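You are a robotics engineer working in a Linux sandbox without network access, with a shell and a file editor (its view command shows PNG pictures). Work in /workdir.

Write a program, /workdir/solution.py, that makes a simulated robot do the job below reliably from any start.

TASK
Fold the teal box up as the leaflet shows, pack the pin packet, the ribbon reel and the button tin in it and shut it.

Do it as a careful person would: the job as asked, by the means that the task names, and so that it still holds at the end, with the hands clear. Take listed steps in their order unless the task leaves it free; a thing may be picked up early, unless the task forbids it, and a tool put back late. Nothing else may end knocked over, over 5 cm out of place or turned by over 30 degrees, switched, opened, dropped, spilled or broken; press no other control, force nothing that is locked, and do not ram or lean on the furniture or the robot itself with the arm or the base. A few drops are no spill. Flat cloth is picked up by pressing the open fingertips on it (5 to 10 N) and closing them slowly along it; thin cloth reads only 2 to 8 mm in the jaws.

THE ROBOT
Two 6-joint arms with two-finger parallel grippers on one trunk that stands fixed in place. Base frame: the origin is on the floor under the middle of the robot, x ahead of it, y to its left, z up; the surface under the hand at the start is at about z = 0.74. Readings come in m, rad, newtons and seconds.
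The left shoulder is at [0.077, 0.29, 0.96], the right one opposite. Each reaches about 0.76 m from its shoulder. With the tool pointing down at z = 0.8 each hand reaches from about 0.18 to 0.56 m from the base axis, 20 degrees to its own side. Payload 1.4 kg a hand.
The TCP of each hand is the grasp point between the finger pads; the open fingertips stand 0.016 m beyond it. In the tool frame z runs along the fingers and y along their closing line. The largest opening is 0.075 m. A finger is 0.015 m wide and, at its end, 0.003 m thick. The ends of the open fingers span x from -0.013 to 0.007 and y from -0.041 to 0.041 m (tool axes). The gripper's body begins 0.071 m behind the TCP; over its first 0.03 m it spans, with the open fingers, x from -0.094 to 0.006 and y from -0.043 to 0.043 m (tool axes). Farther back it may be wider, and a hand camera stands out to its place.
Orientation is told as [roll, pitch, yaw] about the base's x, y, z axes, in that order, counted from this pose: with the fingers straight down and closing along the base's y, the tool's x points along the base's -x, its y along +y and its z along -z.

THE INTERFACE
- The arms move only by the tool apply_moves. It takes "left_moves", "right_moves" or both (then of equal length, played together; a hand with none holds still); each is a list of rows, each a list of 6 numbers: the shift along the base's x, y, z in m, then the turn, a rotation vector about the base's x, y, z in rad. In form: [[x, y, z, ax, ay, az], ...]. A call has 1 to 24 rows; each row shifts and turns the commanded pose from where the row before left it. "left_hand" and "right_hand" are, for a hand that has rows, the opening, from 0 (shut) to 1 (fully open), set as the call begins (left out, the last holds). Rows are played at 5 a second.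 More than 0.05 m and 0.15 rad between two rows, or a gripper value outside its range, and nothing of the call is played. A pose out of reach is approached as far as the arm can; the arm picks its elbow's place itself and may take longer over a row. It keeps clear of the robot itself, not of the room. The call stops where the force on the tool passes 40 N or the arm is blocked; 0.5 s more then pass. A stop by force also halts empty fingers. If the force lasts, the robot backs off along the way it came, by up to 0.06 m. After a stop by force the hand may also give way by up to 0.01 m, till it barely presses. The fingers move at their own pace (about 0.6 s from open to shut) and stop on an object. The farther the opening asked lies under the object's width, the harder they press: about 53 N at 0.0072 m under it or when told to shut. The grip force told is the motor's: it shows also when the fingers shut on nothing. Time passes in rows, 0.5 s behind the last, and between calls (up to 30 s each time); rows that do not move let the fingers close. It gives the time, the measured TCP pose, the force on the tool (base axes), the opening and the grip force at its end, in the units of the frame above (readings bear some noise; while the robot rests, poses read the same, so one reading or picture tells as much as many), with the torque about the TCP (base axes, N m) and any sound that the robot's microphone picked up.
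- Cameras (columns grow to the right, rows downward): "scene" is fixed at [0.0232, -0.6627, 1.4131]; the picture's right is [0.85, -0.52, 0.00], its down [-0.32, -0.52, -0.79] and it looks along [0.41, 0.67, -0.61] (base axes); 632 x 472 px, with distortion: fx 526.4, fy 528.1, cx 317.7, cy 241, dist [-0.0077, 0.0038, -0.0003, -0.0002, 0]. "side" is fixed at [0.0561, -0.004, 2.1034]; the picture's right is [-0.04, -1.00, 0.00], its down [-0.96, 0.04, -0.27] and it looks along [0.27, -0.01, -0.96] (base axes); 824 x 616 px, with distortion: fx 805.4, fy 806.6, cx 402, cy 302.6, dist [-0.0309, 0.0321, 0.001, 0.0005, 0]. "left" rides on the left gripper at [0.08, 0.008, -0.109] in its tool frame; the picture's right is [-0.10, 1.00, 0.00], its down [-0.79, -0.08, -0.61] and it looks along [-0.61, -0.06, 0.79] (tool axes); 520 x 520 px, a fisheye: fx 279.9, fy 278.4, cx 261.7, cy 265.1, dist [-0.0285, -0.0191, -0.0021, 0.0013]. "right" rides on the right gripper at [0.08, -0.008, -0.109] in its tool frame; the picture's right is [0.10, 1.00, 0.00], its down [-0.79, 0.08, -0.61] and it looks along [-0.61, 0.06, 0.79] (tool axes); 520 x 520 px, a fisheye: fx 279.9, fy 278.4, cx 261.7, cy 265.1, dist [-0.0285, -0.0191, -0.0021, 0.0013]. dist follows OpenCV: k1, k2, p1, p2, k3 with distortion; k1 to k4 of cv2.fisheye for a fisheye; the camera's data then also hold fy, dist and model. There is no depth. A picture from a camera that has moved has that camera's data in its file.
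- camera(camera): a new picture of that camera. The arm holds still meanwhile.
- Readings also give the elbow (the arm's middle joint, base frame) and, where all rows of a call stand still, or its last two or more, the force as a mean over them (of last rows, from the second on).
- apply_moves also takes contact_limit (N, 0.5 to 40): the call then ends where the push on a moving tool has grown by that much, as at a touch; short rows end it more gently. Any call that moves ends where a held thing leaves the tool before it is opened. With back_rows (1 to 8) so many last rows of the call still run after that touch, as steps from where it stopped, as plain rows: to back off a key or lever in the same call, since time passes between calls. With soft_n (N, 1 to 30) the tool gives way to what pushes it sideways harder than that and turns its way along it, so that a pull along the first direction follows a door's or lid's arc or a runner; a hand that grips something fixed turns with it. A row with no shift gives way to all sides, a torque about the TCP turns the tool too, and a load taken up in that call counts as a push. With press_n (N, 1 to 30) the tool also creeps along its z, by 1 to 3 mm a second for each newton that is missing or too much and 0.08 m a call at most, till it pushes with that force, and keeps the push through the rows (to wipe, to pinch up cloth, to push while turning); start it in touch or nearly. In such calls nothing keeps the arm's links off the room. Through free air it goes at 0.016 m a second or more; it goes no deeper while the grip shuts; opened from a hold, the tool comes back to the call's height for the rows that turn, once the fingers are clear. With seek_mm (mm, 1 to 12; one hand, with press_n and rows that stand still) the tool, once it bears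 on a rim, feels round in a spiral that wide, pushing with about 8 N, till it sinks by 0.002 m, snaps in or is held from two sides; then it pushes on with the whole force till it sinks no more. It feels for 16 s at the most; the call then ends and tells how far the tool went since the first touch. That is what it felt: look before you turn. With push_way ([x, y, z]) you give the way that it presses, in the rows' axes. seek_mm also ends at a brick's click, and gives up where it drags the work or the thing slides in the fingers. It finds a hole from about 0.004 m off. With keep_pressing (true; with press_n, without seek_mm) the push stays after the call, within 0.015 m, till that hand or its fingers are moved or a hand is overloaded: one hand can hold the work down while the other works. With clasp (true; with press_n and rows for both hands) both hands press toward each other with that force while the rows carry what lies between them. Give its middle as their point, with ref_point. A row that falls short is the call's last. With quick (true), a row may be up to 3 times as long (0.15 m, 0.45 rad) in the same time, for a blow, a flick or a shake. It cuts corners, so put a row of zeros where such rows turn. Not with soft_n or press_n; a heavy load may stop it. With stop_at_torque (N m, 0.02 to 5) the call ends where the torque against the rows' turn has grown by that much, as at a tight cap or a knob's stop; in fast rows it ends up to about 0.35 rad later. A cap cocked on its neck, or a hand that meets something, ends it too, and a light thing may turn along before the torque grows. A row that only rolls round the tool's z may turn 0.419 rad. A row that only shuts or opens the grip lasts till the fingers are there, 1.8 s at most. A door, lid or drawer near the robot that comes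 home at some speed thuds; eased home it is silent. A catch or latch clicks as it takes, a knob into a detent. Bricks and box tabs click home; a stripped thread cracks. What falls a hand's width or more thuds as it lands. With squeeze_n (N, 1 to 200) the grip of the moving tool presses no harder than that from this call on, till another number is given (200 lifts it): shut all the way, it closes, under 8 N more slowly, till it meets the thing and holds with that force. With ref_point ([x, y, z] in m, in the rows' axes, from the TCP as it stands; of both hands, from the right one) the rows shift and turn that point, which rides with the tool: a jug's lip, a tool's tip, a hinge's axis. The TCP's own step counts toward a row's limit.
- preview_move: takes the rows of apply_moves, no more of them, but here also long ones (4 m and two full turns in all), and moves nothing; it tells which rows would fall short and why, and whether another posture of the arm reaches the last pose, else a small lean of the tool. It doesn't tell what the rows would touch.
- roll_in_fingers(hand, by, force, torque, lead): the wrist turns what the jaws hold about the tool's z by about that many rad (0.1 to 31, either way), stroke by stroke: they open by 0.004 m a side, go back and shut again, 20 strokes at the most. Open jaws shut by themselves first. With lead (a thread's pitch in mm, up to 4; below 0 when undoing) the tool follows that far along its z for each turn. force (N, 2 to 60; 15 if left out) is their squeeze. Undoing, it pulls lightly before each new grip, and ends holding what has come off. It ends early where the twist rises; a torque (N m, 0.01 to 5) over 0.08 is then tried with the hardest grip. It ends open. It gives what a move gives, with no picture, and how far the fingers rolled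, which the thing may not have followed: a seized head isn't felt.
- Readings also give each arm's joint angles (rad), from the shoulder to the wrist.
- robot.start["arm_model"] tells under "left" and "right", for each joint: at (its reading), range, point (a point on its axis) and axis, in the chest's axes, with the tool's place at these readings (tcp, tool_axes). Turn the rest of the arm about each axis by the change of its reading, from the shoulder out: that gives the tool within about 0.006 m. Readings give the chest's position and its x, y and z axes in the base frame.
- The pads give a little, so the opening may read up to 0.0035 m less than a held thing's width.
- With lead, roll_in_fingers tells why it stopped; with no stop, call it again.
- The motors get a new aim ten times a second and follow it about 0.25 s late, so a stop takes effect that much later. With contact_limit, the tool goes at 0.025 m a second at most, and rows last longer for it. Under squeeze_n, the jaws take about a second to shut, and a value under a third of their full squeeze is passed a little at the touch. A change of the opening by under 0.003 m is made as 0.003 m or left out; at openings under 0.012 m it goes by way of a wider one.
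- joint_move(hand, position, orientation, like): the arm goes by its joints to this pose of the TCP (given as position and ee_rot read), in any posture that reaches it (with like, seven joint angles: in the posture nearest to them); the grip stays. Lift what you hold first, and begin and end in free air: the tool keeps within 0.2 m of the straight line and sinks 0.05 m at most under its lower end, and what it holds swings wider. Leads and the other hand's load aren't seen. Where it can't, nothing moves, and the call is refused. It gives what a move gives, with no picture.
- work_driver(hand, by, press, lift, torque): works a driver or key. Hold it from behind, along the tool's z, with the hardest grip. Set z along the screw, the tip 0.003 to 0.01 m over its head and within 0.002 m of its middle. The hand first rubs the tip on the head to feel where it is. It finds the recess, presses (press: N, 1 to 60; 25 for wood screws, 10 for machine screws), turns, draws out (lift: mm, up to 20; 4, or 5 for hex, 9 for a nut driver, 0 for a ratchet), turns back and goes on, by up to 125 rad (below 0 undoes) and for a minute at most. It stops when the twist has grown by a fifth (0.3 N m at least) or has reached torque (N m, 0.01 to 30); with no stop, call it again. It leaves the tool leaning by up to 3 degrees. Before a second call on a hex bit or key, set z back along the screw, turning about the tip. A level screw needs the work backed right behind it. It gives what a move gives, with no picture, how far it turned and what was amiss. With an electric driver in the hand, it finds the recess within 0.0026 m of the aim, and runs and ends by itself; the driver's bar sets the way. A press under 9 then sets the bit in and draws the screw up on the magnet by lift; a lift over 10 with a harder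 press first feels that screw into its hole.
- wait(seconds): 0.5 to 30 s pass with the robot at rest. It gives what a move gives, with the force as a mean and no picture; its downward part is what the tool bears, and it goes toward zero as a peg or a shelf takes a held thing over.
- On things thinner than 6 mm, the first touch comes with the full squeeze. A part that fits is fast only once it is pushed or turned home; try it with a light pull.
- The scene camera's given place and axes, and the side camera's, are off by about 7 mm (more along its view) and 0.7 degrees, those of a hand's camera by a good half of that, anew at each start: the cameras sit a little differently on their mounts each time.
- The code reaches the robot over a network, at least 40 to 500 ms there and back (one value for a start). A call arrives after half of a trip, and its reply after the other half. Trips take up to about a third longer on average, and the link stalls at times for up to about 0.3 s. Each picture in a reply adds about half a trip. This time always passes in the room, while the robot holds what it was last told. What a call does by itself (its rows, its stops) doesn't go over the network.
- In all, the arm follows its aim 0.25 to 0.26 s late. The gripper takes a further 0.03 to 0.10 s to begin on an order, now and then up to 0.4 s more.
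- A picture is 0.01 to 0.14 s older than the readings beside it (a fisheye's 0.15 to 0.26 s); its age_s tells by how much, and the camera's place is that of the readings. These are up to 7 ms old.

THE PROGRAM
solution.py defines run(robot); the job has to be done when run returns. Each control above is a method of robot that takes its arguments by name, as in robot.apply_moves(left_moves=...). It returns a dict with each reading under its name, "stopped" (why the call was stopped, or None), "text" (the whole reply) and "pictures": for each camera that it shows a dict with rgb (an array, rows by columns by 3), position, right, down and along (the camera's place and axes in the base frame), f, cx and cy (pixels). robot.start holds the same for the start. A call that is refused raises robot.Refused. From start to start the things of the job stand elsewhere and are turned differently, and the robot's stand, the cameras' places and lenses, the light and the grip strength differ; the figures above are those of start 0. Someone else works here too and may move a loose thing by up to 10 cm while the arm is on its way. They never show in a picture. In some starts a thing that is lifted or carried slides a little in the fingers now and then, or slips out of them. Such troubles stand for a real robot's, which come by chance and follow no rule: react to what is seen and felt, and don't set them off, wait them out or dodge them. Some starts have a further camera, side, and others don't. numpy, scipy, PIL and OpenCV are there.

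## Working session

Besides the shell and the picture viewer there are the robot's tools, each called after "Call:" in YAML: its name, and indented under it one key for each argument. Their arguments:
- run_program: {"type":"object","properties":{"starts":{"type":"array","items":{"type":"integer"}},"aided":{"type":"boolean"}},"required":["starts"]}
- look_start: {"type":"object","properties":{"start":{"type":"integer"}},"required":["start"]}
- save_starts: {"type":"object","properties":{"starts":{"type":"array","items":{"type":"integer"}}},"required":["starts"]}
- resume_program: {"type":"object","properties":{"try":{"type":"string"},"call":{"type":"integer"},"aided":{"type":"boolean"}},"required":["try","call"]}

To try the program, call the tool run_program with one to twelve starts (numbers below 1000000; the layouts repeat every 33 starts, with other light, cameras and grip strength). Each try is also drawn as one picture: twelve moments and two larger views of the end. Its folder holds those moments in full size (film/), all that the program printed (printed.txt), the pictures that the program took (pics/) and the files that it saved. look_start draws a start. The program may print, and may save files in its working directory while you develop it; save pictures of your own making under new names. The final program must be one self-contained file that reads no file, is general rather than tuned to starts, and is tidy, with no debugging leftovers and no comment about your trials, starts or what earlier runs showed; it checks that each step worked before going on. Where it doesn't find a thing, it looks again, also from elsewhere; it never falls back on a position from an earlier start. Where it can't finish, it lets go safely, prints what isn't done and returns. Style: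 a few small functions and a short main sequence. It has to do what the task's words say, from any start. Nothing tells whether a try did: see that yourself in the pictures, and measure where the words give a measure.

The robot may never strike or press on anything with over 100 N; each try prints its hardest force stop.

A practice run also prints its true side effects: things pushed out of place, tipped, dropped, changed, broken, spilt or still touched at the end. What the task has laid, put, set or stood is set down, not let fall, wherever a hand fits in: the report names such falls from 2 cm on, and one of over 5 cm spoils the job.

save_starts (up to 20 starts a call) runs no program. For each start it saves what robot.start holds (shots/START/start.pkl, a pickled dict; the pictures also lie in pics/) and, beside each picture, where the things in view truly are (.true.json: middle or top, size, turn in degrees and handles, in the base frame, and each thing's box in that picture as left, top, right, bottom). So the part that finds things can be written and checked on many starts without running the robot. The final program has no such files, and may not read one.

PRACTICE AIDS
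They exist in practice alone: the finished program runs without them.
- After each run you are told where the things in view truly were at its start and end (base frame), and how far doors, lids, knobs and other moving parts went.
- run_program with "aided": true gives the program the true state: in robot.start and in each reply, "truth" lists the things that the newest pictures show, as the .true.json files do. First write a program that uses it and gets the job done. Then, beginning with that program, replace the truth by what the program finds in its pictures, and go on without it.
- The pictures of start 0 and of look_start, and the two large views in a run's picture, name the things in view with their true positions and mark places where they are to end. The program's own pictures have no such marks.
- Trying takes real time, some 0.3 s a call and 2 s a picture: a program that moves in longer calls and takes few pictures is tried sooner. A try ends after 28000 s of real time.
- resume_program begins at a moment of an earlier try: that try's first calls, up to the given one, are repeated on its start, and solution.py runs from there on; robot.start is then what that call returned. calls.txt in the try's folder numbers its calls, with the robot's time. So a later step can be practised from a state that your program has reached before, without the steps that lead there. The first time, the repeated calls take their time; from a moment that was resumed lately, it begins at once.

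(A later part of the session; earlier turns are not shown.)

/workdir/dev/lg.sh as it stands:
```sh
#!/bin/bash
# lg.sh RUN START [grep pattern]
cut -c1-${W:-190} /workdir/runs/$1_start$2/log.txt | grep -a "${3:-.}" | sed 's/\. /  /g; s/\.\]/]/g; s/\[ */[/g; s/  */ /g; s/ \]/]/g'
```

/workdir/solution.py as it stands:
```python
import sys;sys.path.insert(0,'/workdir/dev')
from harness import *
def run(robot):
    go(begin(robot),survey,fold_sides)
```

Call:
run_program:
  starts: [0,26,17]
  aided: true

```text
start 0: the program ran to its end; ended at 643 s after 323 calls; force stops 2, the hardest at 40 N; side effects: notions lid is still touched; picture: runs/071_start0/film.png
truly, at the start (base frame, m): teal box middle [0.394, -0.15, 0.741], turned -110.0 degrees; pin packet middle [0.333, 0.212, 0.756], turned 30.0 degrees; teal box inside top [0.395, -0.15, 0.743], turned -110.0 degrees; ribbon reel middle [0.371, 0.147, 0.756], turned -153.0 degrees; button tin middle [0.397, 0.075, 0.756], turned 19.0 degrees; goods tray middle [0.366, 0.145, 0.745], turned 27.0 degrees; teal box inner wall middle [0.255, -0.098, 0.741], turned to 0.0 degrees (shut 90.0, open 0.0); teal box wall top middle [0.278, -0.107, 0.741], turned to -0.0 degrees (shut 90.0, open 0.0); teal box front wall middle [0.302, -0.115, 0.741], turned to -0.0 degrees (shut 90.0, open 0.0); teal box left front ear middle [0.336, -0.018, 0.741], turned to -0.0 degrees (shut 90.0, open 0.0); teal box right front ear middle [0.264, -0.211, 0.741], turned to -0.0 degrees (shut 90.0, open 0.0); teal box left side middle [0.43, -0.053, 0.741], turned to 0.0 degrees (shut 90.0, open 0.0); teal box right side middle [0.358, -0.246, 0.741], turned to 0.0 degrees (shut 90.0, open 0.0); teal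 box back wall middle [0.486, -0.184, 0.741], turned to -0.0 degrees (shut 90.0, open 0.0); teal box left back ear middle [0.521, -0.087, 0.741], turned to 0.0 degrees (shut 90.0, open 0.0); teal box right back ear middle [0.449, -0.28, 0.741], turned to 0.0 degrees (shut 90.0, open 0.0)
truly, at the end (base frame, m): teal box middle [0.363, -0.348, 0.741], turned -25.0 degrees; pin packet middle [0.333, 0.212, 0.756], turned 30.0 degrees; teal box inside top [0.364, -0.346, 0.743], turned -25.0 degrees; ribbon reel middle [0.371, 0.147, 0.756], turned -153.0 degrees; button tin middle [0.397, 0.075, 0.756], turned 19.0 degrees; teal box lid flap middle [0.48, -0.093, 0.742], turned to 0.0 degrees (shut 90.0, open 0.0); teal box left side middle [0.286, -0.312, 0.763], turned to 81.6 degrees (shut 90.0, open 0.0); teal box lid middle [0.443, -0.174, 0.741], turned to -0.0 degrees (shut 90.0, open 0.0); teal box left back ear middle [0.327, -0.223, 0.763], turned to -1.2 degrees (shut 90.0, open 0.0); teal box left front ear middle [0.244, -0.403, 0.763], turned to -1.2 degrees (shut 90.0, open 0.0); teal box left lid wing middle [0.36, -0.132, 0.742], turned to 0.2 degrees (shut 90.0, open 0.0); teal box right lid wing middle [0.529, -0.21, 0.742], turned to 0.1 degrees (shut 90.0, open 0.0); teal box back wall middle [0.404, -0.258, 0.741], turned to 0.0 degrees (shut 90.0, open 0.0); teal box front wall middle [0.322, -0.437, 0.742], turned to 0.1 degrees (shut 90.0, open 0.0); teal box wall top middle [0.312, -0.459, 0.742], turned to -0.1 degrees (shut 90.0, open 0.0); teal box right side middle [0.441, -0.383, 0.763], turned to 79.7 degrees (shut 90.0, open 0.0)
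truly, parts that move: teal box inner wall turns from 90 (shut) to 0 (open) degrees: 0 at the start, 0 to 0 on the way, -0 at the end; teal box wall top turns from 90 (shut) to 0 (open) degrees: -0 at the start, -0.1 to -0 on the way, -0.1 at the end; teal box front wall turns from 90 (shut) to 0 (open) degrees: -0 at the start, -0 to 0.5 on the way, 0.1 at the end; teal box left front ear turns from 90 (shut) to 0 (open) degrees: -0 at the start, -5.9 to -0 on the way, -1.2 at the end; teal box right front ear turns from 90 (shut) to 0 (open) degrees: -0 at the start, -3.1 to 0.3 on the way, -1.2 at the end; teal box left side turns from 90 (shut) to 0 (open) degrees: 0 at the start, 0 to 136.5 on the way, 81.6 at the end; teal box right side turns from 90 (shut) to 0 (open) degrees: 0 at the start, 0 to 135.2 on the way, 79.7 at the end; teal box back wall turns from 90 (shut) to 0 (open) degrees: -0 at the start, -0 to 0.3 on the way, 0 at the end
t643 LS84 RS78

start 26: the program ran to its end; ended at 687 s after 308 calls; force stops 2, the hardest at 40 N; side effects: notions lid is still touched; picture: runs/071_start26/film.png
truly, at the start (base frame, m): teal box middle [0.429, -0.182, 0.741], turned -87.0 degrees; pin packet middle [0.438, 0.128, 0.756], turned -87.0 degrees; teal box inside top [0.431, -0.182, 0.743], turned -87.0 degrees; ribbon reel middle [0.363, 0.122, 0.756], turned 90.0 degrees; button tin middle [0.287, 0.131, 0.756], turned -98.0 degrees; teal box left front ear middle [0.323, -0.085, 0.741], turned to -0.0 degrees (shut 90.0, open 0.0); goods tray middle [0.363, 0.127, 0.745], turned -90.0 degrees; teal box wall top middle [0.306, -0.189, 0.741], turned to -0.0 degrees (shut 90.0, open 0.0); teal box front wall middle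 [0.331, -0.188, 0.741], turned to -0.0 degrees (shut 90.0, open 0.0); teal box inner wall middle [0.282, -0.191, 0.741], turned to 0.0 degrees (shut 90.0, open 0.0); teal box left side middle [0.423, -0.079, 0.741], turned to 0.0 degrees (shut 90.0, open 0.0); teal box right front ear middle [0.335, -0.291, 0.741], turned to -0.0 degrees (shut 90.0, open 0.0); teal box right side middle [0.435, -0.285, 0.741], turned to 0.0 degrees (shut 90.0, open 0.0); teal box left back ear middle [0.521, -0.074, 0.741], turned to 0.0 degrees (shut 90.0, open 0.0); teal box back wall middle [0.527, -0.177, 0.741], turned to -0.0 degrees (shut 90.0, open 0.0); teal box right back ear middle [0.533, -0.28, 0.741], turned to 0.0 degrees (shut 90.0, open 0.0)
truly, at the end (base frame, m): teal box middle [0.261, -0.268, 0.741], turned -38.0 degrees; pin packet middle [0.438, 0.128, 0.756], turned -87.0 degrees; teal box inside top [0.262, -0.266, 0.743], turned -38.0 degrees; ribbon reel middle [0.363, 0.122, 0.756], turned 90.0 degrees; button tin middle [0.287, 0.131, 0.756], turned -98.0 degrees; teal box right side middle [0.328, -0.32, 0.763], turned to 81.0 degrees (shut 90.0, open 0.0); teal box lid flap middle [0.434, -0.048, 0.742], turned to 0.1 degrees (shut 90.0, open 0.0); teal box right back ear middle [0.388, -0.244, 0.763], turned to -1.3 degrees (shut 90.0, open 0.0); teal box right lid wing middle [0.454, -0.173, 0.742], turned to 0.2 degrees (shut 90.0, open 0.0); teal box lid middle [0.379, -0.117, 0.742], turned to -0.1 degrees (shut 90.0, open 0.0); teal box back wall middle [0.322, -0.19, 0.742], turned to 0.1 degrees (shut 90.0, open 0.0); teal box right front ear middle [0.266, -0.399, 0.763], turned to -1.1 degrees (shut 90.0, open 0.0); teal box front wall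 middle [0.2, -0.345, 0.742], turned to 0.3 degrees (shut 90.0, open 0.0); teal box left lid wing middle [0.308, -0.057, 0.742], turned to 0.0 degrees (shut 90.0, open 0.0); teal box left side middle [0.194, -0.215, 0.763], turned to 80.0 degrees (shut 90.0, open 0.0); teal box left back ear middle [0.254, -0.138, 0.763], turned to -0.1 degrees (shut 90.0, open 0.0)
truly, parts that move: teal box left front ear turns from 90 (shut) to 0 (open) degrees: -0 at the start, -6.1 to 0.6 on the way, -0.2 at the end; teal box wall top turns from 90 (shut) to 0 (open) degrees: -0 at the start, -0 to -0 on the way, -0 at the end; teal box front wall turns from 90 (shut) to 0 (open) degrees: -0 at the start, -0 to 0.5 on the way, 0.3 at the end; teal box inner wall turns from 90 (shut) to 0 (open) degrees: 0 at the start, 0 to 0 on the way, -0 at the end; teal box left side turns from 90 (shut) to 0 (open) degrees: 0 at the start, 0 to 136.5 on the way, 80 at the end; teal box right front ear turns from 90 (shut) to 0 (open) degrees: -0 at the start, -7.1 to -0 on the way, -1.1 at the end; teal box right side turns from 90 (shut) to 0 (open) degrees: 0 at the start, 0 to 137.1 on the way, 81 at the end; teal box left back ear turns from 90 (shut) to 0 (open) degrees: 0 at the start, -6.1 to 0.2 on the way, -0.1 at the end
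t686 LS78 RS83

start 17: the program ran to its end; ended at 615 s after 294 calls; force stops 0; side effects: notions lid is still touched; notions flap is still touched; picture: runs/071_start17/film.png
truly, at the start (base frame, m): teal box middle [0.517, -0.194, 0.741], turned 163.0 degrees; pin packet middle [0.442, 0.184, 0.756], turned 54.0 degrees; teal box inside top [0.517, -0.196, 0.743], turned 163.0 degrees; ribbon reel middle [0.503, 0.141, 0.756], turned -129.0 degrees; button tin middle [0.557, 0.086, 0.756], turned 43.0 degrees; teal box right side middle [0.419, -0.164, 0.741], turned to 0.0 degrees (shut 90.0, open 0.0); teal box right front ear middle [0.448, -0.068, 0.741], turned to -0.0 degrees (shut 90.0, open 0.0); teal box right back ear middle [0.39, -0.257, 0.741], turned to 0.0 degrees (shut 90.0, open 0.0); teal box front wall middle [0.546, -0.101, 0.741], turned to -0.0 degrees (shut 90.0, open 0.0); teal box wall top middle [0.554, -0.077, 0.741], turned to -0.0 degrees (shut 90.0, open 0.0); teal box right lid wing middle [0.371, -0.352, 0.741], turned to 0.0 degrees (shut 90.0, open 0.0); teal box back wall middle [0.488, -0.288, 0.741], turned to -0.0 degrees (shut 90.0, open 0.0); teal box inner wall middle [0.561, -0.053, 0.741], turned to 0.0 degrees (shut 90.0, open 0.0); yellow t-shirt middle [0.641, 0.407, 0.772], its own corners (two of the hem, then the upper outer ends) [[0.637, 0.486, 0.741], [0.645, 0.414, 0.741], [0.543, 0.358, 0.741], [0.718, 0.462, 0.741]], the middle of its top edge [0.618, 0.323, 0.745], 20% lying open; teal box lid middle [0.461, -0.377, 0.741], turned to 0.0 degrees (shut 90.0, open 0.0); goods tray middle [0.5, 0.137, 0.745], turned 51.0 degrees
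truly, at the end (base frame, m): teal box middle [0.278, -0.302, 0.742], turned -41.0 degrees; pin packet middle [0.442, 0.184, 0.756], turned 54.0 degrees; teal box inside top [0.279, -0.3, 0.743], turned -41.0 degrees; ribbon reel middle [0.503, 0.141, 0.756], turned -129.0 degrees; button tin middle [0.557, 0.086, 0.756], turned 43.0 degrees; teal box lid flap middle [0.46, -0.089, 0.741], turned to 0.1 degrees (shut 90.0, open 0.0); teal box right side middle [0.343, -0.357, 0.763], turned to 80.9 degrees (shut 90.0, open 0.0); teal box right back ear middle [0.407, -0.283, 0.763], turned to -1.4 degrees (shut 90.0, open 0.0); teal box lid middle [0.403, -0.156, 0.742], turned to -0.2 degrees (shut 90.0, open 0.0); teal box right lid wing middle [0.475, -0.215, 0.742], turned to 0.1 degrees (shut 90.0, open 0.0); teal box right front ear middle [0.278, -0.434, 0.763], turned to -1.2 degrees (shut 90.0, open 0.0); teal box back wall middle [0.342, -0.227, 0.742], turned to 0.2 degrees (shut 90.0, open 0.0); teal box left lid wing middle [0.334, -0.094, 0.742], turned to 0.1 degrees (shut 90.0, open 0.0); teal box front wall middle [0.214, -0.376, 0.742], turned to 0.2 degrees (shut 90.0, open 0.0); teal box left side middle [0.214, -0.246, 0.763], turned to 80.1 degrees (shut 90.0, open 0.0); teal box wall top middle [0.198, -0.395, 0.742], turned to -0.0 degrees (shut 90.0, open 0.0)
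truly, parts that move: teal box right side turns from 90 (shut) to 0 (open) degrees: 0 at the start, 0 to 136.4 on the way, 80.9 at the end; teal box right front ear turns from 90 (shut) to 0 (open) degrees: -0 at the start, -5.8 to -0 on the way, -1.2 at the end; teal box right back ear turns from 90 (shut) to 0 (open) degrees: 0 at the start, -5.8 to 0.1 on the way, -1.4 at the end; teal box front wall turns from 90 (shut) to 0 (open) degrees: -0 at the start, -0 to 0.6 on the way, 0.2 at the end; teal box wall top turns from 90 (shut) to 0 (open) degrees: -0 at the start, -0 to -0 on the way, -0 at the end; teal box right lid wing turns from 90 (shut) to 0 (open) degrees: 0 at the start, 0 to 0.1 on the way, 0.1 at the end; teal box back wall turns from 90 (shut) to 0 (open) degrees: -0 at the start, -0.3 to 0.6 on the way, 0.2 at the end; teal box inner wall turns from 90 (shut) to 0 (open) degrees: 0 at the start, 0 to 0 on the way, 0 at the end
t615 LS77 RS83
```

```bash
cd /workdir; for s in 0 26 17; do W=100 dev/lg.sh 071 $s '^L\|TROUB' | awk '{ $3="";$4="";$5="";$6="";$7=""; print}' | sed 's/d\[[^]]*\]//' | cut -c1-44 | sed -n 5,22p | tr '\n' ';'; echo; done; W=130 dev/lg.sh 071 17 | sed -n 6,56p
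```

```text
L24 t37      ;L35 t54       LS23;L46 t70       LS39;L54 t84       LS54;L62 t98       LS57;L73 t125       LS79;L79 t138       LS80;L84 t147       LS79;L88 t154       LS77;L99 t170       LS77 RS14;L110 t186       LS77 RS29;L118 t201       LS77 RS48;L126 t214       LS77 RS56;L137 t241       LS77 RS71;L148 t268       LS77 RS80;L160 t296       LS77 RS82;L173 t325       LS77 RS82;L184 t351       LS76 RS82;
L24 t41      ;L34 t58       RS20;L44 t75       RS37;L52 t90       RS55;L63 t119       RS80;L69 t131       RS80;L73 t141       RS80;L77 t149       RS78;L88 t167       LS19 RS77;L100 t187       LS35 RS77;L108 t202       LS55 RS77;L119 t231       LS72 RS76;L130 t259       LS80 RS76;TROUBLE a      in row 8 (right hand): the fo;L140 t277       LS81 RS79;L145 t284       LS81 RS77;L157 t313       LS82 RS77;L170 t344       LS82 RS76;
L19 t35      ;L29 t48       RS5 | RS5/20;L40 t65       RS31;L48 t78       RS55;TROUBLE the      for a step;TROUBLE the      for a step;TROUBLE the      for a step;TROUBLE the      for a step;TROUBLE the      for a step;TROUBLE the      for a step;TROUBLE the      for a step;L53 t88       RS56;L59 t98       RS56;L62 t105       RS56;L68 t116       RS56;L72 t124       RS54;L77 t132       RS55;L87 t147       LS21 RS55;
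L19 t35 r s0.89 [523 -184 -195] d[5.8 10.3 2.2] 
 m20 stroke r tip[96 42 12] off[2 2 -2] g75 f[0 -0 -1] [517 -194 163] 
 m21 stroke r tip[95 42 4] off[1 2 4] g75 f[1 0 4] [517 -194 163] 
 m22 level r tip[97 43 3] off[3 3 1] g75 f[0 -1 15] [517 -194 163] 
 m23 catch_edge r tip[97 44 1] off[3 4 -0] g75 f[5 1 23] [517 -194 163] 
 m24 catch_edge r tip[93 43 1] off[-3 3 0] g64 f[1 -1 19] [517 -194 163] 
 m25 catch_edge r tip[94 45 -2] off[3 5 -4] g62 f[8 1 28] [517 -194 163] 
 m26 lift_edge r tip[84 44 18] off[-4 4 -0] g55 f[5 1 29] [517 -194 163] RS49
 m27 stroke r tip[100 40 8] off[-1 -0 2] g75 f[-0 -1 2] [517 -194 163] RS20
 m28 stroke r tip[100 41 59] off[-0 1 -2] g75 f[-2 -0 -1] [517 -194 163] RS20
L29 t48 r s0.82 [523 -184 -195] d[5.7 10.3 2] RS5 | RS5/20
 m30 stroke r tip[96 43 12] off[2 3 -2] g75 f[0 0 1] [517 -194 163] RS20
 m32 stroke r tip[95 39 4] off[1 -1 4] g75 f[-1 2 8] [517 -194 163] RS20
 m33 level r tip[97 42 3] off[3 2 1] g75 f[-3 1 14] [517 -194 163] RS20
 m34 catch_edge r tip[96 44 1] off[2 4 -0] g75 f[4 1 22] [517 -194 163] RS20
 m35 catch_edge r tip[91 44 1] off[-3 4 -0] g63 f[2 -0 19] [515 -194 163] RS20
 m36 catch_edge r tip[91 45 -3] off[2 5 -4] g63 f[8 0 28] [516 -194 163] RS21
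 m37 lift_edge r tip[79 44 16] off[-5 4 -1] g53 f[5 1 29] [516 -194 163] RS69
 m38 stroke r tip[96 40 8] off[-1 -0 2] g75 f[-0 1 3] [516 -194 163] RS32
 m39 stroke r tip[94 40 60] off[-3 -0 -1] g75 f[-2 -1 -2] [516 -194 163] RS32
L40 t65 r s0.91 [522 -184 -195] d[6.1 9.9 1.9] RS31 
 m41 stroke r tip[89 21 11] off[1 1 -2] g75 f[-0 1 1] [516 -194 163] RS32
 m42 stroke r tip[87 21 3] off[-1 1 3] g75 f[1 0 4] [516 -194 163] RS32
 m43 lift_edge r tip[90 24 1] off[2 4 0] g75 f[-1 -0 17] [516 -194 163] RS32
 m44 lift_edge r tip[81 26 -1] off[1 6 -2] g55 f[4 1 25] [514 -193 163] RS52
 m45 lift_edge r tip[64 26 12] off[-13 6 -5] g33 f[5 1 28] [514 -193 163] RS109
 m46 stroke r tip[93 22 9] off[2 2 3] g75 f[-1 1 3] [511 -193 163] RS54
 m47 stroke r tip[90 19 61] off[-1 -1 -0] g75 f[-2 -1 -0] [511 -193 163] RS54
L48 t78 r s0.93 [516 -184 -195] d[5.4 8.8 2.1] RS55 
 TROUBLE the right hand has no room for a step
 TROUBLE the right hand has no room for a step
 TROUBLE the right hand has no room for a step
 TROUBLE the right hand has no room for a step
 TROUBLE the right hand has no room for a step
 TROUBLE the right hand has no room for a step
 TROUBLE the right hand has no room for a step
L53 t88 r s0.91 [518 -182 -196] d[6.5 10.7 1.5] RS56 
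 m54 drag r tip[88 2 24] off[2 2 1] g45 f[-0 0 1] [511 -193 163] RS54
 m55 drag r tip[76 -2 30] off[-9 -2 7] g2 f[-1 1 4] [522 -192 163] RS77
 m56 drag r tip[148 150 27] off[-7 0 4] g2 f[-0 2 7] [401 -246 -150] RS78
 m57 drag r tip[88 0 19] off[2 0 -4] g45 f[-1 -1 0] [401 -246 -150] RS54
 m58 drag r tip[83 2 80] off[-2 2 2] g75 f[-0 -0 -1] [401 -246 -150] RS54
L59 t98 r s0.87 [408 -236 -148] d[6.9 10.4 1.6] RS56 
L62 t105 r s0.92 [407 -240 -149] d[6.3 6.1 1.3] RS56 
 m63 drag r tip[89 -2 22] off[4 -2 -1] g45 f[-1 -1 0] [401 -246 -150] RS54
 m64 drag r tip[77 1 27] off[-8 1 4] g2 f[-0 1 4] [412 -240 -149] RS77
 m65 drag r tip[28 144 31] off[5 1 8] g2 f[-2 1 8] [369 -353 -20] RS79
 m66 drag r tip[85 -1 24] off[-0 -1 1] g45 f[0 -1 1] [368 -353 -20] RS54
 m67 drag r tip[86 -1 74] off[0 -1 -4] g75 f[0 0 -1] [368 -353 -20] RS54
L68 t116 r s0.92 [380 -350 -18] d[12.4 2.6 2.4] RS56 
L72 t124 l s0.90 [380 -352 -18] d[12 1 1.8] RS54 
```

```bash
cd /workdir; W=130 dev/lg.sh 071 26 | grep -a -A26 '^L119' | cut -c1-110; grep -a -B3 -A2 ' press' runs/058_start26/printed.txt | cut -c1-170 | head -14
```

```text
L119 t231 r s0.91 [381 -348 -20] d[12.3 10.2 1.3] LS72 RS76 
 m120 stroke r tip[-70 0 12] off[-1 0 -2] g75 f[-0 0 0] [369 -358 -21] LS71 RS78
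 m121 stroke r tip[-69 0 2] off[0 0 2] g75 f[-1 1 3] [369 -358 -21] LS71 RS78
 m122 lift_edge r tip[-70 2 1] off[-1 2 -1] g75 f[-1 2 17] [369 -359 -21] LS71 RS78
 m123 lift_edge r tip[-60 2 1] off[1 2 -1] g55 f[-5 2 24] [369 -358 -21] LS80 RS78
 m124 lift_edge r tip[-52 1 15] off[4 1 -2] g51 f[-5 -0 22] [369 -359 -21] LS109 RS78
 m125 press_over r tip[-65 1 5] off[-20 1 1] g24 f[0 1 27] [369 -359 -21] LS136 LF-6 LB-6 RS78
 m127 press_over r tip[-60 0 10] off[-17 0 0] g23 f[-4 1 13] [369 -359 -21] LS127 RS78
 m128 stroke r tip[-88 -0 9] off[-18 -0 3] g75 f[-2 1 6] [369 -359 -21] LS79 RS78
 m129 stroke r tip[-70 2 62] off[1 2 1] g75 f[1 0 -1] [369 -359 -21] LS79 RS78
L130 t259 r s0.91 [381 -348 -20] d[12.2 11.1 1.2] LS80 RS76 
 m131 stroke r tip[-70 -0 14] off[-1 -0 1] g75 f[1 1 1] [369 -359 -21] LS79 RS78
 m132 stroke r tip[-70 -0 2] off[-1 -0 2] g75 f[-1 1 3] [369 -359 -21] LS79 RS78
 m133 lift_edge r tip[-71 1 1] off[-2 1 -0] g75 f[-1 0 15] [369 -359 -21] LS79 RS78
 m134 lift_edge r tip[-61 1 1] off[0 1 -1] g56 f[-5 2 24] [369 -359 -21] LS79 RS78
 m135 lift_edge r tip[-53 0 15] off[4 0 -2] g51 f[-4 -1 22] [369 -359 -21] LS109 RS78
[136] stops so far: 1, the hardest at 40 N
[136] stopped in row 8 (right hand): the force on the tool passed its limit at 40 N (the readings are from aft
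 m136 press_over r tip[-64 -1 11] off[0 0 0] g27 f[-4 0 2] [370 -360 -21] LS107 RS78
 TROUBLE a move was cut short: stopped in row 8 (right hand): the force on the tool passed its limit at 40 N (
 m137 let_go r tip[-79 -2 17] off[-14 -1 7] g74 f[-3 1 7] [371 -361 -20] LS80 RS78
 m138 let_go r tip[-49 0 30] off[7 2 -5] g75 f[-0 -1 -1] [374 -362 -20] LS80 RS78
 m139 let_go r tip[-44 1 75] off[12 3 -4] g75 f[0 0 -0] [374 -362 -20] LS80 RS78
L140 t277 r s0.89 [386 -354 -19] d[12.4 7.6 1] LS81 RS79 
L145 t284 r s0.91 [386 -353 -19] d[11.8 8.9 0.9] LS81 RS77 
 m146 stroke r tip[-74 -0 11] off[-5 -0 -2] g75 f[1 -0 1] [374 -362 -20] LS80 RS78
 m148 stroke r tip[-70 -1 2] off[-1 -1 1] g75 f[-1 2 7] [374 -362 -20] LS80 RS78
```

```bash
cd /workdir; grep -a 'press' runs/0[3-6]*/printed.txt | grep -a 'LS\|RS' | cut -c1-200 | head -14; grep -n "side'" runs/05[7-9]_start26/solution.py runs/06[0-4]_start26/solution.py | cut -c1-260 | head -8
```

```text
runs/044_start26/printed.txt: press: t67 [ 427. -155.  -87.  741.    0.] RS141 RF-10 RB-10 | tip [ -1.1 -17.4  10.5] f [-0.6  2.5 19.4] gap 8.4
runs/044_start26/printed.txt: press: t148 [ 439. -201.  -81.  741.    0.] LS142 LF-10 LB-11 RS83 | tip [ -0.6 -21.1   9.9] f [-1.1  2.8 16.7] gap 8.5
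runs/044_start8/printed.txt: press: t74 [408. -99. -92. 741.   0.] RS134 | tip [ -3.9 -14.7  18.8] f [-1.3  0.2 20.8] gap 4.8
runs/045_start26/printed.txt: press: t891 [ 360. -132.  154.  741.    0.] F89 Rim79 In100 LB79 RS89 RF90 RB80 | tip [ -41.1 -121.9  371.8] f [ 1.5 -1.   0.9] gap 0.0
runs/047_start26/printed.txt: press: t514 [ 395. -150.  165.  742.    0.] Rim79 In100 LS89 LB79 LW34 RS89 RB80 | tip [ -1.  -21.5   4.1] f [-1.6  0.5 22. ] gap 28.8
runs/047_start26/printed.txt: press: t659 [ 372. -121.  165.  742.    0.] Rim79 In100 Fl172 LS89 LB79 LW42 RS89 RB80 | tip [  0.4 -31.4   5.4] f [ 0.3 -0.1 21.7] gap 0.0
runs/048_start26/printed.txt: press: t513 [ 361. -343.  -28.  742.    0.] In100 LS89 LB79 RS89 RB80 RW172 | tip [  3.6 -26.5   2.4] f [ 0.5 -1.6 23.6] gap 15.2
runs/049_start26/printed.txt: press: t586 [ 359. -343.  -29.  742.    0.] Rim78 In101 LS89 LB79 LW172 RS89 RB80 RW103 | tip [  2.  -28.6   5.2] f [ 1.7  0.3 20.6] gap 3.9
runs/049_start26/printed.txt: press: t676 [ 357. -351.  -30.  742.    0.] Rim78 In101 Fl172 LS89 LB79 LW103 RS89 RB80 RW103 | tip [ -4.9 -32.4   1.7] f [-1.6 -1.7 23.6] gap 13.3
runs/058_start26/solution.py:15:        look(rig,'side');tell(rig,t,h,B);m=inverse(tbox(rig,box).frame())@arm.where();print('      A',carry(m,[0,-sg*arm.gap/2,16]),'B',carry(m,[0,sg*arm.gap/2,16]))
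runs/059_start26/solution.py:17:        look(rig,'side');tell(rig,t,h,B);m=inverse(tbox(rig,box).frame())@arm.where();print('      A',carry(m,[0,-sg*arm.gap/2,16]),'B',carry(m,[0,sg*arm.gap/2,16]))
runs/060_start26/solution.py:17:        look(rig,'side');tell(rig,t,h,B);m=inverse(tbox(rig,box).frame())@arm.where();print('      A',carry(m,[0,-sg*arm.gap/2,16]),'B',carry(m,[0,sg*arm.gap/2,16]))
runs/062_start26/solution.py:17:        look(rig,'side');tell(rig,t,h,B);m=inverse(tbox(rig,box).frame())@arm.where();print('      A',carry(m,[0,-sg*arm.gap/2,16]),'B',carry(m,[0,sg*arm.gap/2,16]))
runs/063_start26/solution.py:15:        look(rig,'side');tell(rig,t,h,B);m=inverse(tbox(rig,box).frame())@arm.where();print('      A',carry(m,[0,-sg*arm.gap/2,16]),'B',carry(m,[0,sg*arm.gap/2,16]))
runs/064_start26/solution.py:16:        look(rig,'side');tell(rig,t,h,B);m=inverse(tbox(rig,box).frame())@arm.where();print('      A',carry(m,[0,-sg*arm.gap/2,16]),'B',carry(m,[0,sg*arm.gap/2,16]))
```

```bash
cd /workdir; sed -n 1,22p runs/044_start26/printed.txt | cut -c1-150; grep -v '^import\|^from' runs/044_start26/solution.py | cut -c1-220 | head -24; grep -a 'RS\|LS' runs/03[0-9]_*/printed.txt | grep -a -o '[LR]S1[3-9][0-9]' | sort | uniq -c | tail -8
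```

```text
calib right 125 [-12.7 -28.5  44.8 -56.6 -24.3   9.4] [2.8 0.2 0.5]
 tight 70.4: t18 [ 429. -183.  -87.  741.    0.]  | tip [ 1.8  8.3 -0.7] f [-0.5  1.3 20.1] gap 70.4
 stroke0 46: t21 [ 430. -185.  -87.  741.    0.] RS7 | tip [-1.3 -9.7 10.8] f [ 1.4 -1.3 14.6] gap 31.4
 free: t24 [ 430. -185.  -87.  742.    0.] RS7 | tip [ 2.4 15.8  9.3] f [-1.2  0.7 -0.3] gap 74.9
 tight 70.9: t32 [ 430. -186.  -86.  741.    0.] RS6 | tip [ 0.5  7.5 -0.5] f [-1.5  1.3 21.2] gap 70.9
 stroke1 53: t34 [ 430. -185.  -86.  741.    0.] RS59 | tip [-1.3 -2.1 18.6] f [ 0.7  1.  18.9] gap 59.3
 free: t38 [ 429. -177.  -87.  742.    0.] RS26 | tip [ 1.  10.3  7.5] f [-2.7  0.1 -0.2] gap 74.7
 tight 70.6: t46 [ 429. -178.  -87.  741.    0.] RS26 | tip [ 1.2  4.2 -0.7] f [ 0.5  0.2 21.2] gap 70.6
 stroke2 84: t49 [ 429. -178.  -87.  741.    0.] RS93 | tip [ -1.  -10.7  15.8] f [ 1.3 -0.2 19.4] gap 48.4
 free: t53 [ 426. -152.  -87.  741.    0.] RS51 | tip [1.4 5.7 9.5] f [-2.  -0.8 -0.1] gap 74.9
 tight 58.8: t62 [ 427. -155.  -87.  741.    0.] RS85 | tip [  0.4 -14.4  -0.3] f [ 2.2 -0.5 19.5] gap 41.6
 stroke3 109: t65 [ 427. -155.  -87.  741.    0.] RS134 | tip [ -2.  -24.8  10.4] f [ 0.6  2.  18.1] gap 28.1
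 press: t67 [ 427. -155.  -87.  741.    0.] RS141 RF-10 RB-10 | tip [ -1.1 -17.4  10.5] f [-0.6  2.5 19.4] gap 8.4
 free: t82 [ 422. -134.  -85.  742.    0.] RS84 | tip [ 1.5 -5.3 60.5] f [-1.3 -0.2 -0.8] gap 74.8
calib right 120 [  1.3 -26.2  50.4 -52.6 -17.7   7.8] [-5.8  1.9 -1.9]
 tight 55.5: t98 [ 425. -144.  -85.  741.    0.] LS2 RS84 | tip [ 3.6 10.5  0.3] f [-0.5  0.7 10.8] gap 40.9
 stroke0 46: t101 [ 426. -151.  -85.  741.    0.] LS10 RS84 | tip [ 0.2 -6.   6.7] f [0.8 2.4 6.8] gap 23.6
 free: t104 [ 429. -160.  -84.  742.    0.] LS10 RS84 | tip [ 1.7 12.7  7. ] f [-1.6 -1.2  0.5] gap 74.8
 tight 69.8: t114 [ 429. -159.  -84.  741.    0.] LS11 RS84 | tip [ 1.4  6.9 -0.4] f [ 1.   2.4 15.9] gap 69.8
 stroke1 56: t116 [ 429. -159.  -84.  741.    0.] LS64 RS84 | tip [-1.2 -1.6 15.5] f [ 0.1  1.  18.4] gap 56.8
 free: t120 [ 434. -179.  -82.  742.    0.] LS29 RS84 | tip [-0.   8.3  8.2] f [-2.7 -1.4  0. ] gap 75.0
 tight 70.2: t129 [ 434. -178.  -82.  741.    0.] LS30 RS84 | tip [-0.7  2.6 -0.5] f [-0.1  1.3 18.4] gap 69.8
def run(robot):
    rig,box=boot(robot);h='right';arm=rig.arms[h]
    rig.swing('left',PARK['left'])
    A=box.place[1]<-160
    box=fold2(rig,h,box,'right side',sq=14 if A else 12,end=145,hold=10,strokes=4);look(rig,h)
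    box=fold2(rig,h,box,'left side',sq=14 if A else 16,dn=18 if A else 20,end=145,hold=10,strokes=4);look(rig,h)
```

```bash
cd /workdir; grep -a -l 'RS8[89]' runs/0[23]*/printed.txt runs/04[0-3]*/printed.txt | head -5; f=$(grep -a -l 'RS8[89]' runs/0[23]*/printed.txt | head -1); d=$(dirname $f); grep -a -n 'RS[0-9]' $f | cut -c1-120 | head -20; grep -v '^import\|^from' $d/solution.py | cut -c1-240 | head -30
```

```text
runs/020_start24/printed.txt
runs/023_start24/printed.txt
runs/028_start26/printed.txt
runs/035_start26/printed.txt
runs/036_start26/printed.txt
1:near: t30 [ 422.  -31. -114.  751.    7.] LS7 LW2 RS12 | tip [94.3 42.6 20.8] f [-2.  -1.   1.5] gap 9.0
2:shut: t36 [ 422.  -32. -114.  750.    6.] LS6 RS26 | tip [93.4 43.  22.7] f [-2.2 -1.6  0.7] gap 2.4
4:phi45: t44 [ 418.  -45. -116.  741.    0.] RS45 | tip [104.8  41.2   9.8] f [-1.2  0.9 -0.6] gap 2.4
6:phi70: t46 [ 418.  -44. -116.  742.    0.] RS71 | tip [99.4 39.5 14.1] f [ 1.2 -0.4  1.1] gap 2.4
8:phi90: t47 [ 421.  -35. -115.  742.    0.] RS89 | tip [85.4 38.7 16.9] f [ 0.3 -1.3  1. ] gap 2.4
10:phi105: t49 [ 424.  -30. -114.  742.    0.] RS104 | tip [75.8 39.1 17.7] f [ 1.9 -2.1  1.3] gap 2.4
13:open: t51 [ 430.  -18. -115.  741.    0.] RS50
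14:off: t52 [ 430.  -18. -115.  741.    0.] RS50
def run(robot):
    rig,k=again(robot,19,'under');box=k['box'];h='right';arm=rig.arms[h];B=box.frame();R=B[:3,:3];sg=1
    def at(phi): return pinch(box.bent({'right side':phi}).panels()['right side'],(-43,27),0,sg)
    rig.move(h,at(35),gap=8,speed=14);tell(rig,'near',h,B)
    rig.move(h,at(35),gap=0,rest=1);tell(rig,'shut',h,B)
    rig.move('left',pose(60*Z)@rig.arms['left'].goal(),pose([250,330,980],rig.arms['left'].goal()[:3,:3]));mark(rig,'pinch',box=box)
    a=35
    for b in (45,70,90,105):
        rig.move(h,*[pushing(at(p),-5*Z,torque=B[:3,1]*-250) for p in np.linspace(a,b,4)],speed=25,rest=1);tell(rig,f'phi{b}',h,B);print('  tq',1000*B[:3,:3].T@rig.reply['right_torque']);a=b
    mark(rig,'over',box=box)
    rig.move(h,at(85),gap=60,rest=2);tell(rig,'open')
    rig.move(h,at(85)@pose([0,0,-70]));tell(rig,'off')
    for k in range(2): print(truth(robot.wait(seconds=10))[1]['right side'])
```

```bash
cd /workdir; for r in 035 036; do grep -a -n 'RS[0-9]' runs/${r}_start26/printed.txt | cut -c1-125 | head -12; done;  grep -v '^import\|^from' runs/035_start26/solution.py | cut -c1-240 | head -14; sed -n 1,200p dev/ops.py | grep -n -A14 'def overbend\|def ear' | cut -c1-250 | head -40
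```

```text
7:sweep1: t371 [ 396. -311.  -28.  744.    1.] F91 Rim9 In7 LS86 LF93 LB103 RS77 RF92 RB80 | tip [ 14.2 -72.9  75.5] f [ 0.5 
9:sweep2: t372 [ 400. -310.  -27.  742.    0.] F92 Rim11 In9 LS85 LF108 LB104 RS76 RF96 RB80 | tip [ 19.3 -66.6  72.5] f [ 3.
11:sweep3: t373 [ 401. -309.  -26.  741.    0.] F92 Rim16 In12 LS84 LF112 LB105 RS76 RF97 RB80 | tip [ 20.4 -62.   69.4] f [ 
13:sweep4: t374 [ 401. -309.  -26.  741.    0.] F92 Rim27 In12 LS84 LF113 LB105 RS76 RF97 RB80 | tip [ 17.9 -60.5  62.1] f [ 
16:sweep5: t376 [ 401. -309.  -26.  741.    0.] F92 Rim41 In12 LS84 LF113 LB105 RS78 RF100 RB80 | tip [ 16.9 -59.1  55. ] f [
18:sweep6: t377 [ 401. -309.  -26.  741.    0.] F91 Rim68 In12 LS84 LF100 LB105 RS84 RF103 RB80 | tip [ 15.4 -56.   45. ] f [
21:sweep7: t378 [ 401. -309.  -26.  741.    0.] F91 Rim67 In23 LS85 LF100 LB105 RS85 RF102 RB80 | tip [ 15.6 -57.8  42.4] f [
23:sweep8: t380 [ 400. -309.  -26.  741.    0.] F91 Rim67 In26 LS85 LF100 LB105 RS85 RF102 RB80 | tip [ 15.7 -56.7  42.4] f [
25:sweep9: t381 [ 400. -309.  -26.  741.    0.] F91 Rim64 In38 LS85 LF99 LB105 RS86 RF101 RB80 | tip [ 15.8 -57.1  41.6] f [-
28:shut: t384 [ 400. -309.  -26.  741.    0.] F90 Rim68 In107 LS88 LF90 LB104 RS88 RF90 RB80 | tip [ 16.9 -55.2  36.2] f [-0.
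1:ready: t379 [ 401. -309.  -26.  741.    0.] F91 Rim67 In25 LS85 LF100 LB105 RS85 RF102 RB80 | tip [  7.  -76.   48.5] f [-0
3:shut: t382 [ 401. -309.  -26.  741.    0.] F90 Rim63 In78 LS86 LF92 LB105 RS86 RF92 RB80 | tip [  7.1 -71.1  38.4] f [ 2.2 
4:z24: t384 [ 400. -309.  -26.  741.    0.] F90 Rim66 In100 LS87 LF91 LB105 RS87 RF90 RB80 | tip [  7.1 -74.3  34.1] f [ 0.4 
5:z18: t385 [ 400. -309.  -26.  741.    0.] F90 Rim70 In109 LS88 LF90 LB105 RS88 RF90 RB80 | tip [  7.  -75.4  29.5] f [-1.7 
6:z12: t387 [ 400. -309.  -26.  741.    0.] F90 Rim70 In109 LS88 LF90 LB104 RS88 RF90 RB80 | tip [  6.9 -75.4  29.3] f [-1.4 
7:z8: t388 [ 400. -309.  -26.  741.    0.] F90 Rim70 In109 LS88 LF90 LB104 RS88 RF90 RB80 | tip [  7.  -75.7  28.7] f [-1.6  
9:open: t390 [ 393. -314.  -30.  744.    2.] F83 Rim45 In89 LS90 LF89 LB100 RS88 RF89 RB80 | tip [ -6.4 -72.9  20.9] f [-0.5 
10:free: t393 [ 401. -341.  -26.  788.   21.] F74 Rim33 In85 B12 LS92 LF89 LB102 LW2 RS86 RF87 RB80 | tip [  6.1 -80.8  94.4]
def run(robot):
    rig,k=again(robot,31,'sweep')
    box=k['box'];sg=k['sg'];h='right';arm=rig.arms[h];L=rig.arms['left'];B=box.frame()
    box=box.bent({'right side':77});print(L.error)
    rig.move('left',up(L.goal(),60));hold_ear(rig,box);tell(rig,'held','left',B);look(rig,'left');mark(rig,'held',box=box,sg=sg)
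    gap=40;a=box.angles['front'];c0=(-76.6,1.35);c1=(-76.6,44.5)
    def S(c,r,th,lam,F): p,nv=polar(c,r,th);return sweeper(B,*(p-2.7*nv),lam,gap,sg,F*nv if np.isscalar(F) else F)
    w=[[S(c0,78,a-25,0,0)]+[S(c0,78,t,0,2.5) for t in np.linspace(a,90,4)],
        [S(c1,37,112,4,(7,-1.5))],[S(c1,37,125,6,(6.5,-3))],[S(c1,37,137,8,(5,-4))],[S(c1,36,150,10,(3,-5))],[S(c1,35,165,12,(1,-6))],[S(c1,34,180,12,(-1,-7))],
        [sweeper(B,-44,36,12,gap,sg,(-3,-7))],[sweeper(B,-44,27,8,gap,sg,(-3,-6))],[sweeper(B,-44,18,5,gap,sg,(-3,-4))]]
    for i,st in enumerate(w):
        rig.move(h,*st,speed=10,rest=1,gap=gap);tell(rig,f'sweep{i}',h,B);print('   finger',carry(inverse(B)@arm.where(),[0,21.3*sg,16])[1:],'want',carry(inverse(B)@arm.goal(),[0,21.3*sg,16])[1:])
        if i in(4,6): mark(rig,f'sw{i}',box=box,sg=sg)
    look(rig,h);mark(rig,'down',box=box,sg=sg)
60:def ear_grip(box,n,eps,sg,side=86):
61-    P=box.bent({PANELS[n][0]:side,n:eps}).panels()[n];s=-np.sign(P[2,0])
62-    return P@hand_at(np.array([3*s,42,0]),X*s,Z*sg),P[:3,0]
63-def fold_ear(rig,box,n,top=150,wait=0):
64-    h='right';arm=rig.arms[h];a=box.angles[n]
65-    reach=lambda sg:next((e-5 for e in range(int(a),top+5,5) if arm.solve(ear_grip(box,n,e,sg)[0])[1]<0.05),top)
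66-    sg=max((1,-1),key=reach);b=reach(sg);G=lambda e:ear_grip(box,n,e,sg)
67-    rig.swing(h,up(G(a)[0],60),gap=30);rig.move(h,G(a)[0],speed=12);shut(rig,h);g=arm.gap
68-    arc=lambda a,b,m:[pushing(G(e)[0],np.zeros(3),torque=m*G(e)[1]) for e in np.linspace(a,b,9)]
69-    rig.move(h,*arc(a,b,230),speed=25,rest=2);tell(rig,f'{n} to {b} gap {g:.1f}')
70-    if wait: rig.robot.wait(seconds=wait)
71-    rig.move(h,*arc(b,b*0.58,20),speed=25);shut(rig,h,25);rig.move(h,up(arm.goal(),60));tell(rig,' free')
72-    return tbox(rig,box,{n:b*0.55})
73-def press_on(rig,box,p,deg,F=12,h='left'):
74-    L=rig.arms[h];w=carry(box.frame(),[p[0],p[1],3]);d=unit((L.base-w)*[1,1,0]);T=hold2(np.eye(4),w,d,deg)
```

```bash
cd /workdir; grep -a 'RS8[89]\|RS1[3-9]' runs/028_start26/printed.txt | cut -c1-135 | head -8; for r in 028 038 039 040; do echo == $r; grep -a -o 'LS[0-9]* \|RS[0-9]* ' runs/${r}_start26/printed.txt | tr -d '\n' | cut -c1-200; echo; grep -n "again\|'right side'" runs/${r}_start26/solution.py | cut -c1-200 | head -4; done; grep -v '^import\|^from' runs/028_start26/solution.py | cut -c1-240 | head -16
```

```text
over: t67 [ 425. -176.  -85.  741.    0.] B4 LS27 RS137 RF-2 RB-5 | tip [ 66.4 -35.6  17. ] f [ 1.2 -1.5  4.4] gap 2.5
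right back ear to 150 gap 2.1: t246 [ 363. -347.  -16.  742.    0.] Fl2 LS82 RS88 RF77 RB151
== 028
LS3 RS29 LS54 RS26 LS27 RS47 LS27 RS137 LS26 LS54 RS82 LS138 RS82 LS83 LS83 LS83 LS83 RS82 LS83 RS82 LS83 LS82 RS82 LS82 RS88 LS82 RS82 LS86 RS82 LS83 RS82 

4:    rig,k=again(robot,25,'pinch')
5:    box=k['box'];h='right';arm=rig.arms[h];L=rig.arms['left'];B=box.frame();n='right side';ax=-B[:3,1]
18:    shut(rig,h,30);rig.move(h,back(arm.goal(),70));tell(rig,'free');box=tbox(rig,box,{'right side':80,'left side':38});mark(rig,'right',box=box)
29:    carry_box(rig,box,goal,'right side',-30);tell(rig,'carried');box=tbox(rig,box,place=goal)
== 038
LS88 RS77 LS88 LS88 RS86 LS88 RS87 LS88 RS87 LS87 RS87 LS87 RS87 LS87 RS87 LS87 RS82 

4:    rig,k=again(robot,35,'rolled')
== 039
LS87 RS82 

4:    rig,k=again(robot,38,'rolled')
== 040
LS87 RS82 RS82 LS88 RS88 LS89 RS89 LS90 RS90 LS89 RS89 LS89 RS89 LS89 RS89 LS89 RS89 

4:    rig,k=again(robot,38,'rolled')
def run(robot):
    rig,k=again(robot,25,'pinch')
    box=k['box'];h='right';arm=rig.arms[h];L=rig.arms['left'];B=box.frame();n='right side';ax=-B[:3,1]
    G=lambda b,phi,f=0:pushing(pivot(box,'left side',b)@grip(box,n,phi,37,22,1),-f*B[:3,:3]@spin(Y,-b)@X)
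    def seg(*w):
        w=np.array(w,float);return [G(*p) for a,b in zip(w,w[1:]) for p in np.linspace(a,b,5)[1:]]
    rig.move('left',pushing(hold2(B,[-94,0,3],-X,38),-15*Z+5*B[:3,0],(6,0,16)));rig.move('left',pushing(hold2(B,[-94,0,3],-X,38),-15*Z,(6,0,16)));tell(rig,'L','left',B)
    rig.move(h,*seg((3,33,0),(30,20,3),(80,12,5)),speed=22,rest=1);tell(rig,'top',h,B)
    rig.move(h,*seg((80,12,5),(42,20,1)),speed=22,rest=1)
    leave(rig)
    rig.move(h,*seg((42,20,1),(0,50,0)),speed=22,rest=1);tell(rig,'flat',h,B)
    arc=lambda a,b,m:[pushing(G(0,p)[0],-4*Z,torque=m*ax) for p in np.linspace(a,b,7)]
    rig.move(h,*arc(50,138,300),speed=22,rest=1);tell(rig,'over',h,B)
    rig.robot.wait(seconds=30)
    rig.move(h,*arc(136,84,30),speed=22,rest=1)
    shut(rig,h,30);rig.move(h,back(arm.goal(),70));tell(rig,'free');box=tbox(rig,box,{'right side':80,'left side':38});mark(rig,'right',box=box)
```

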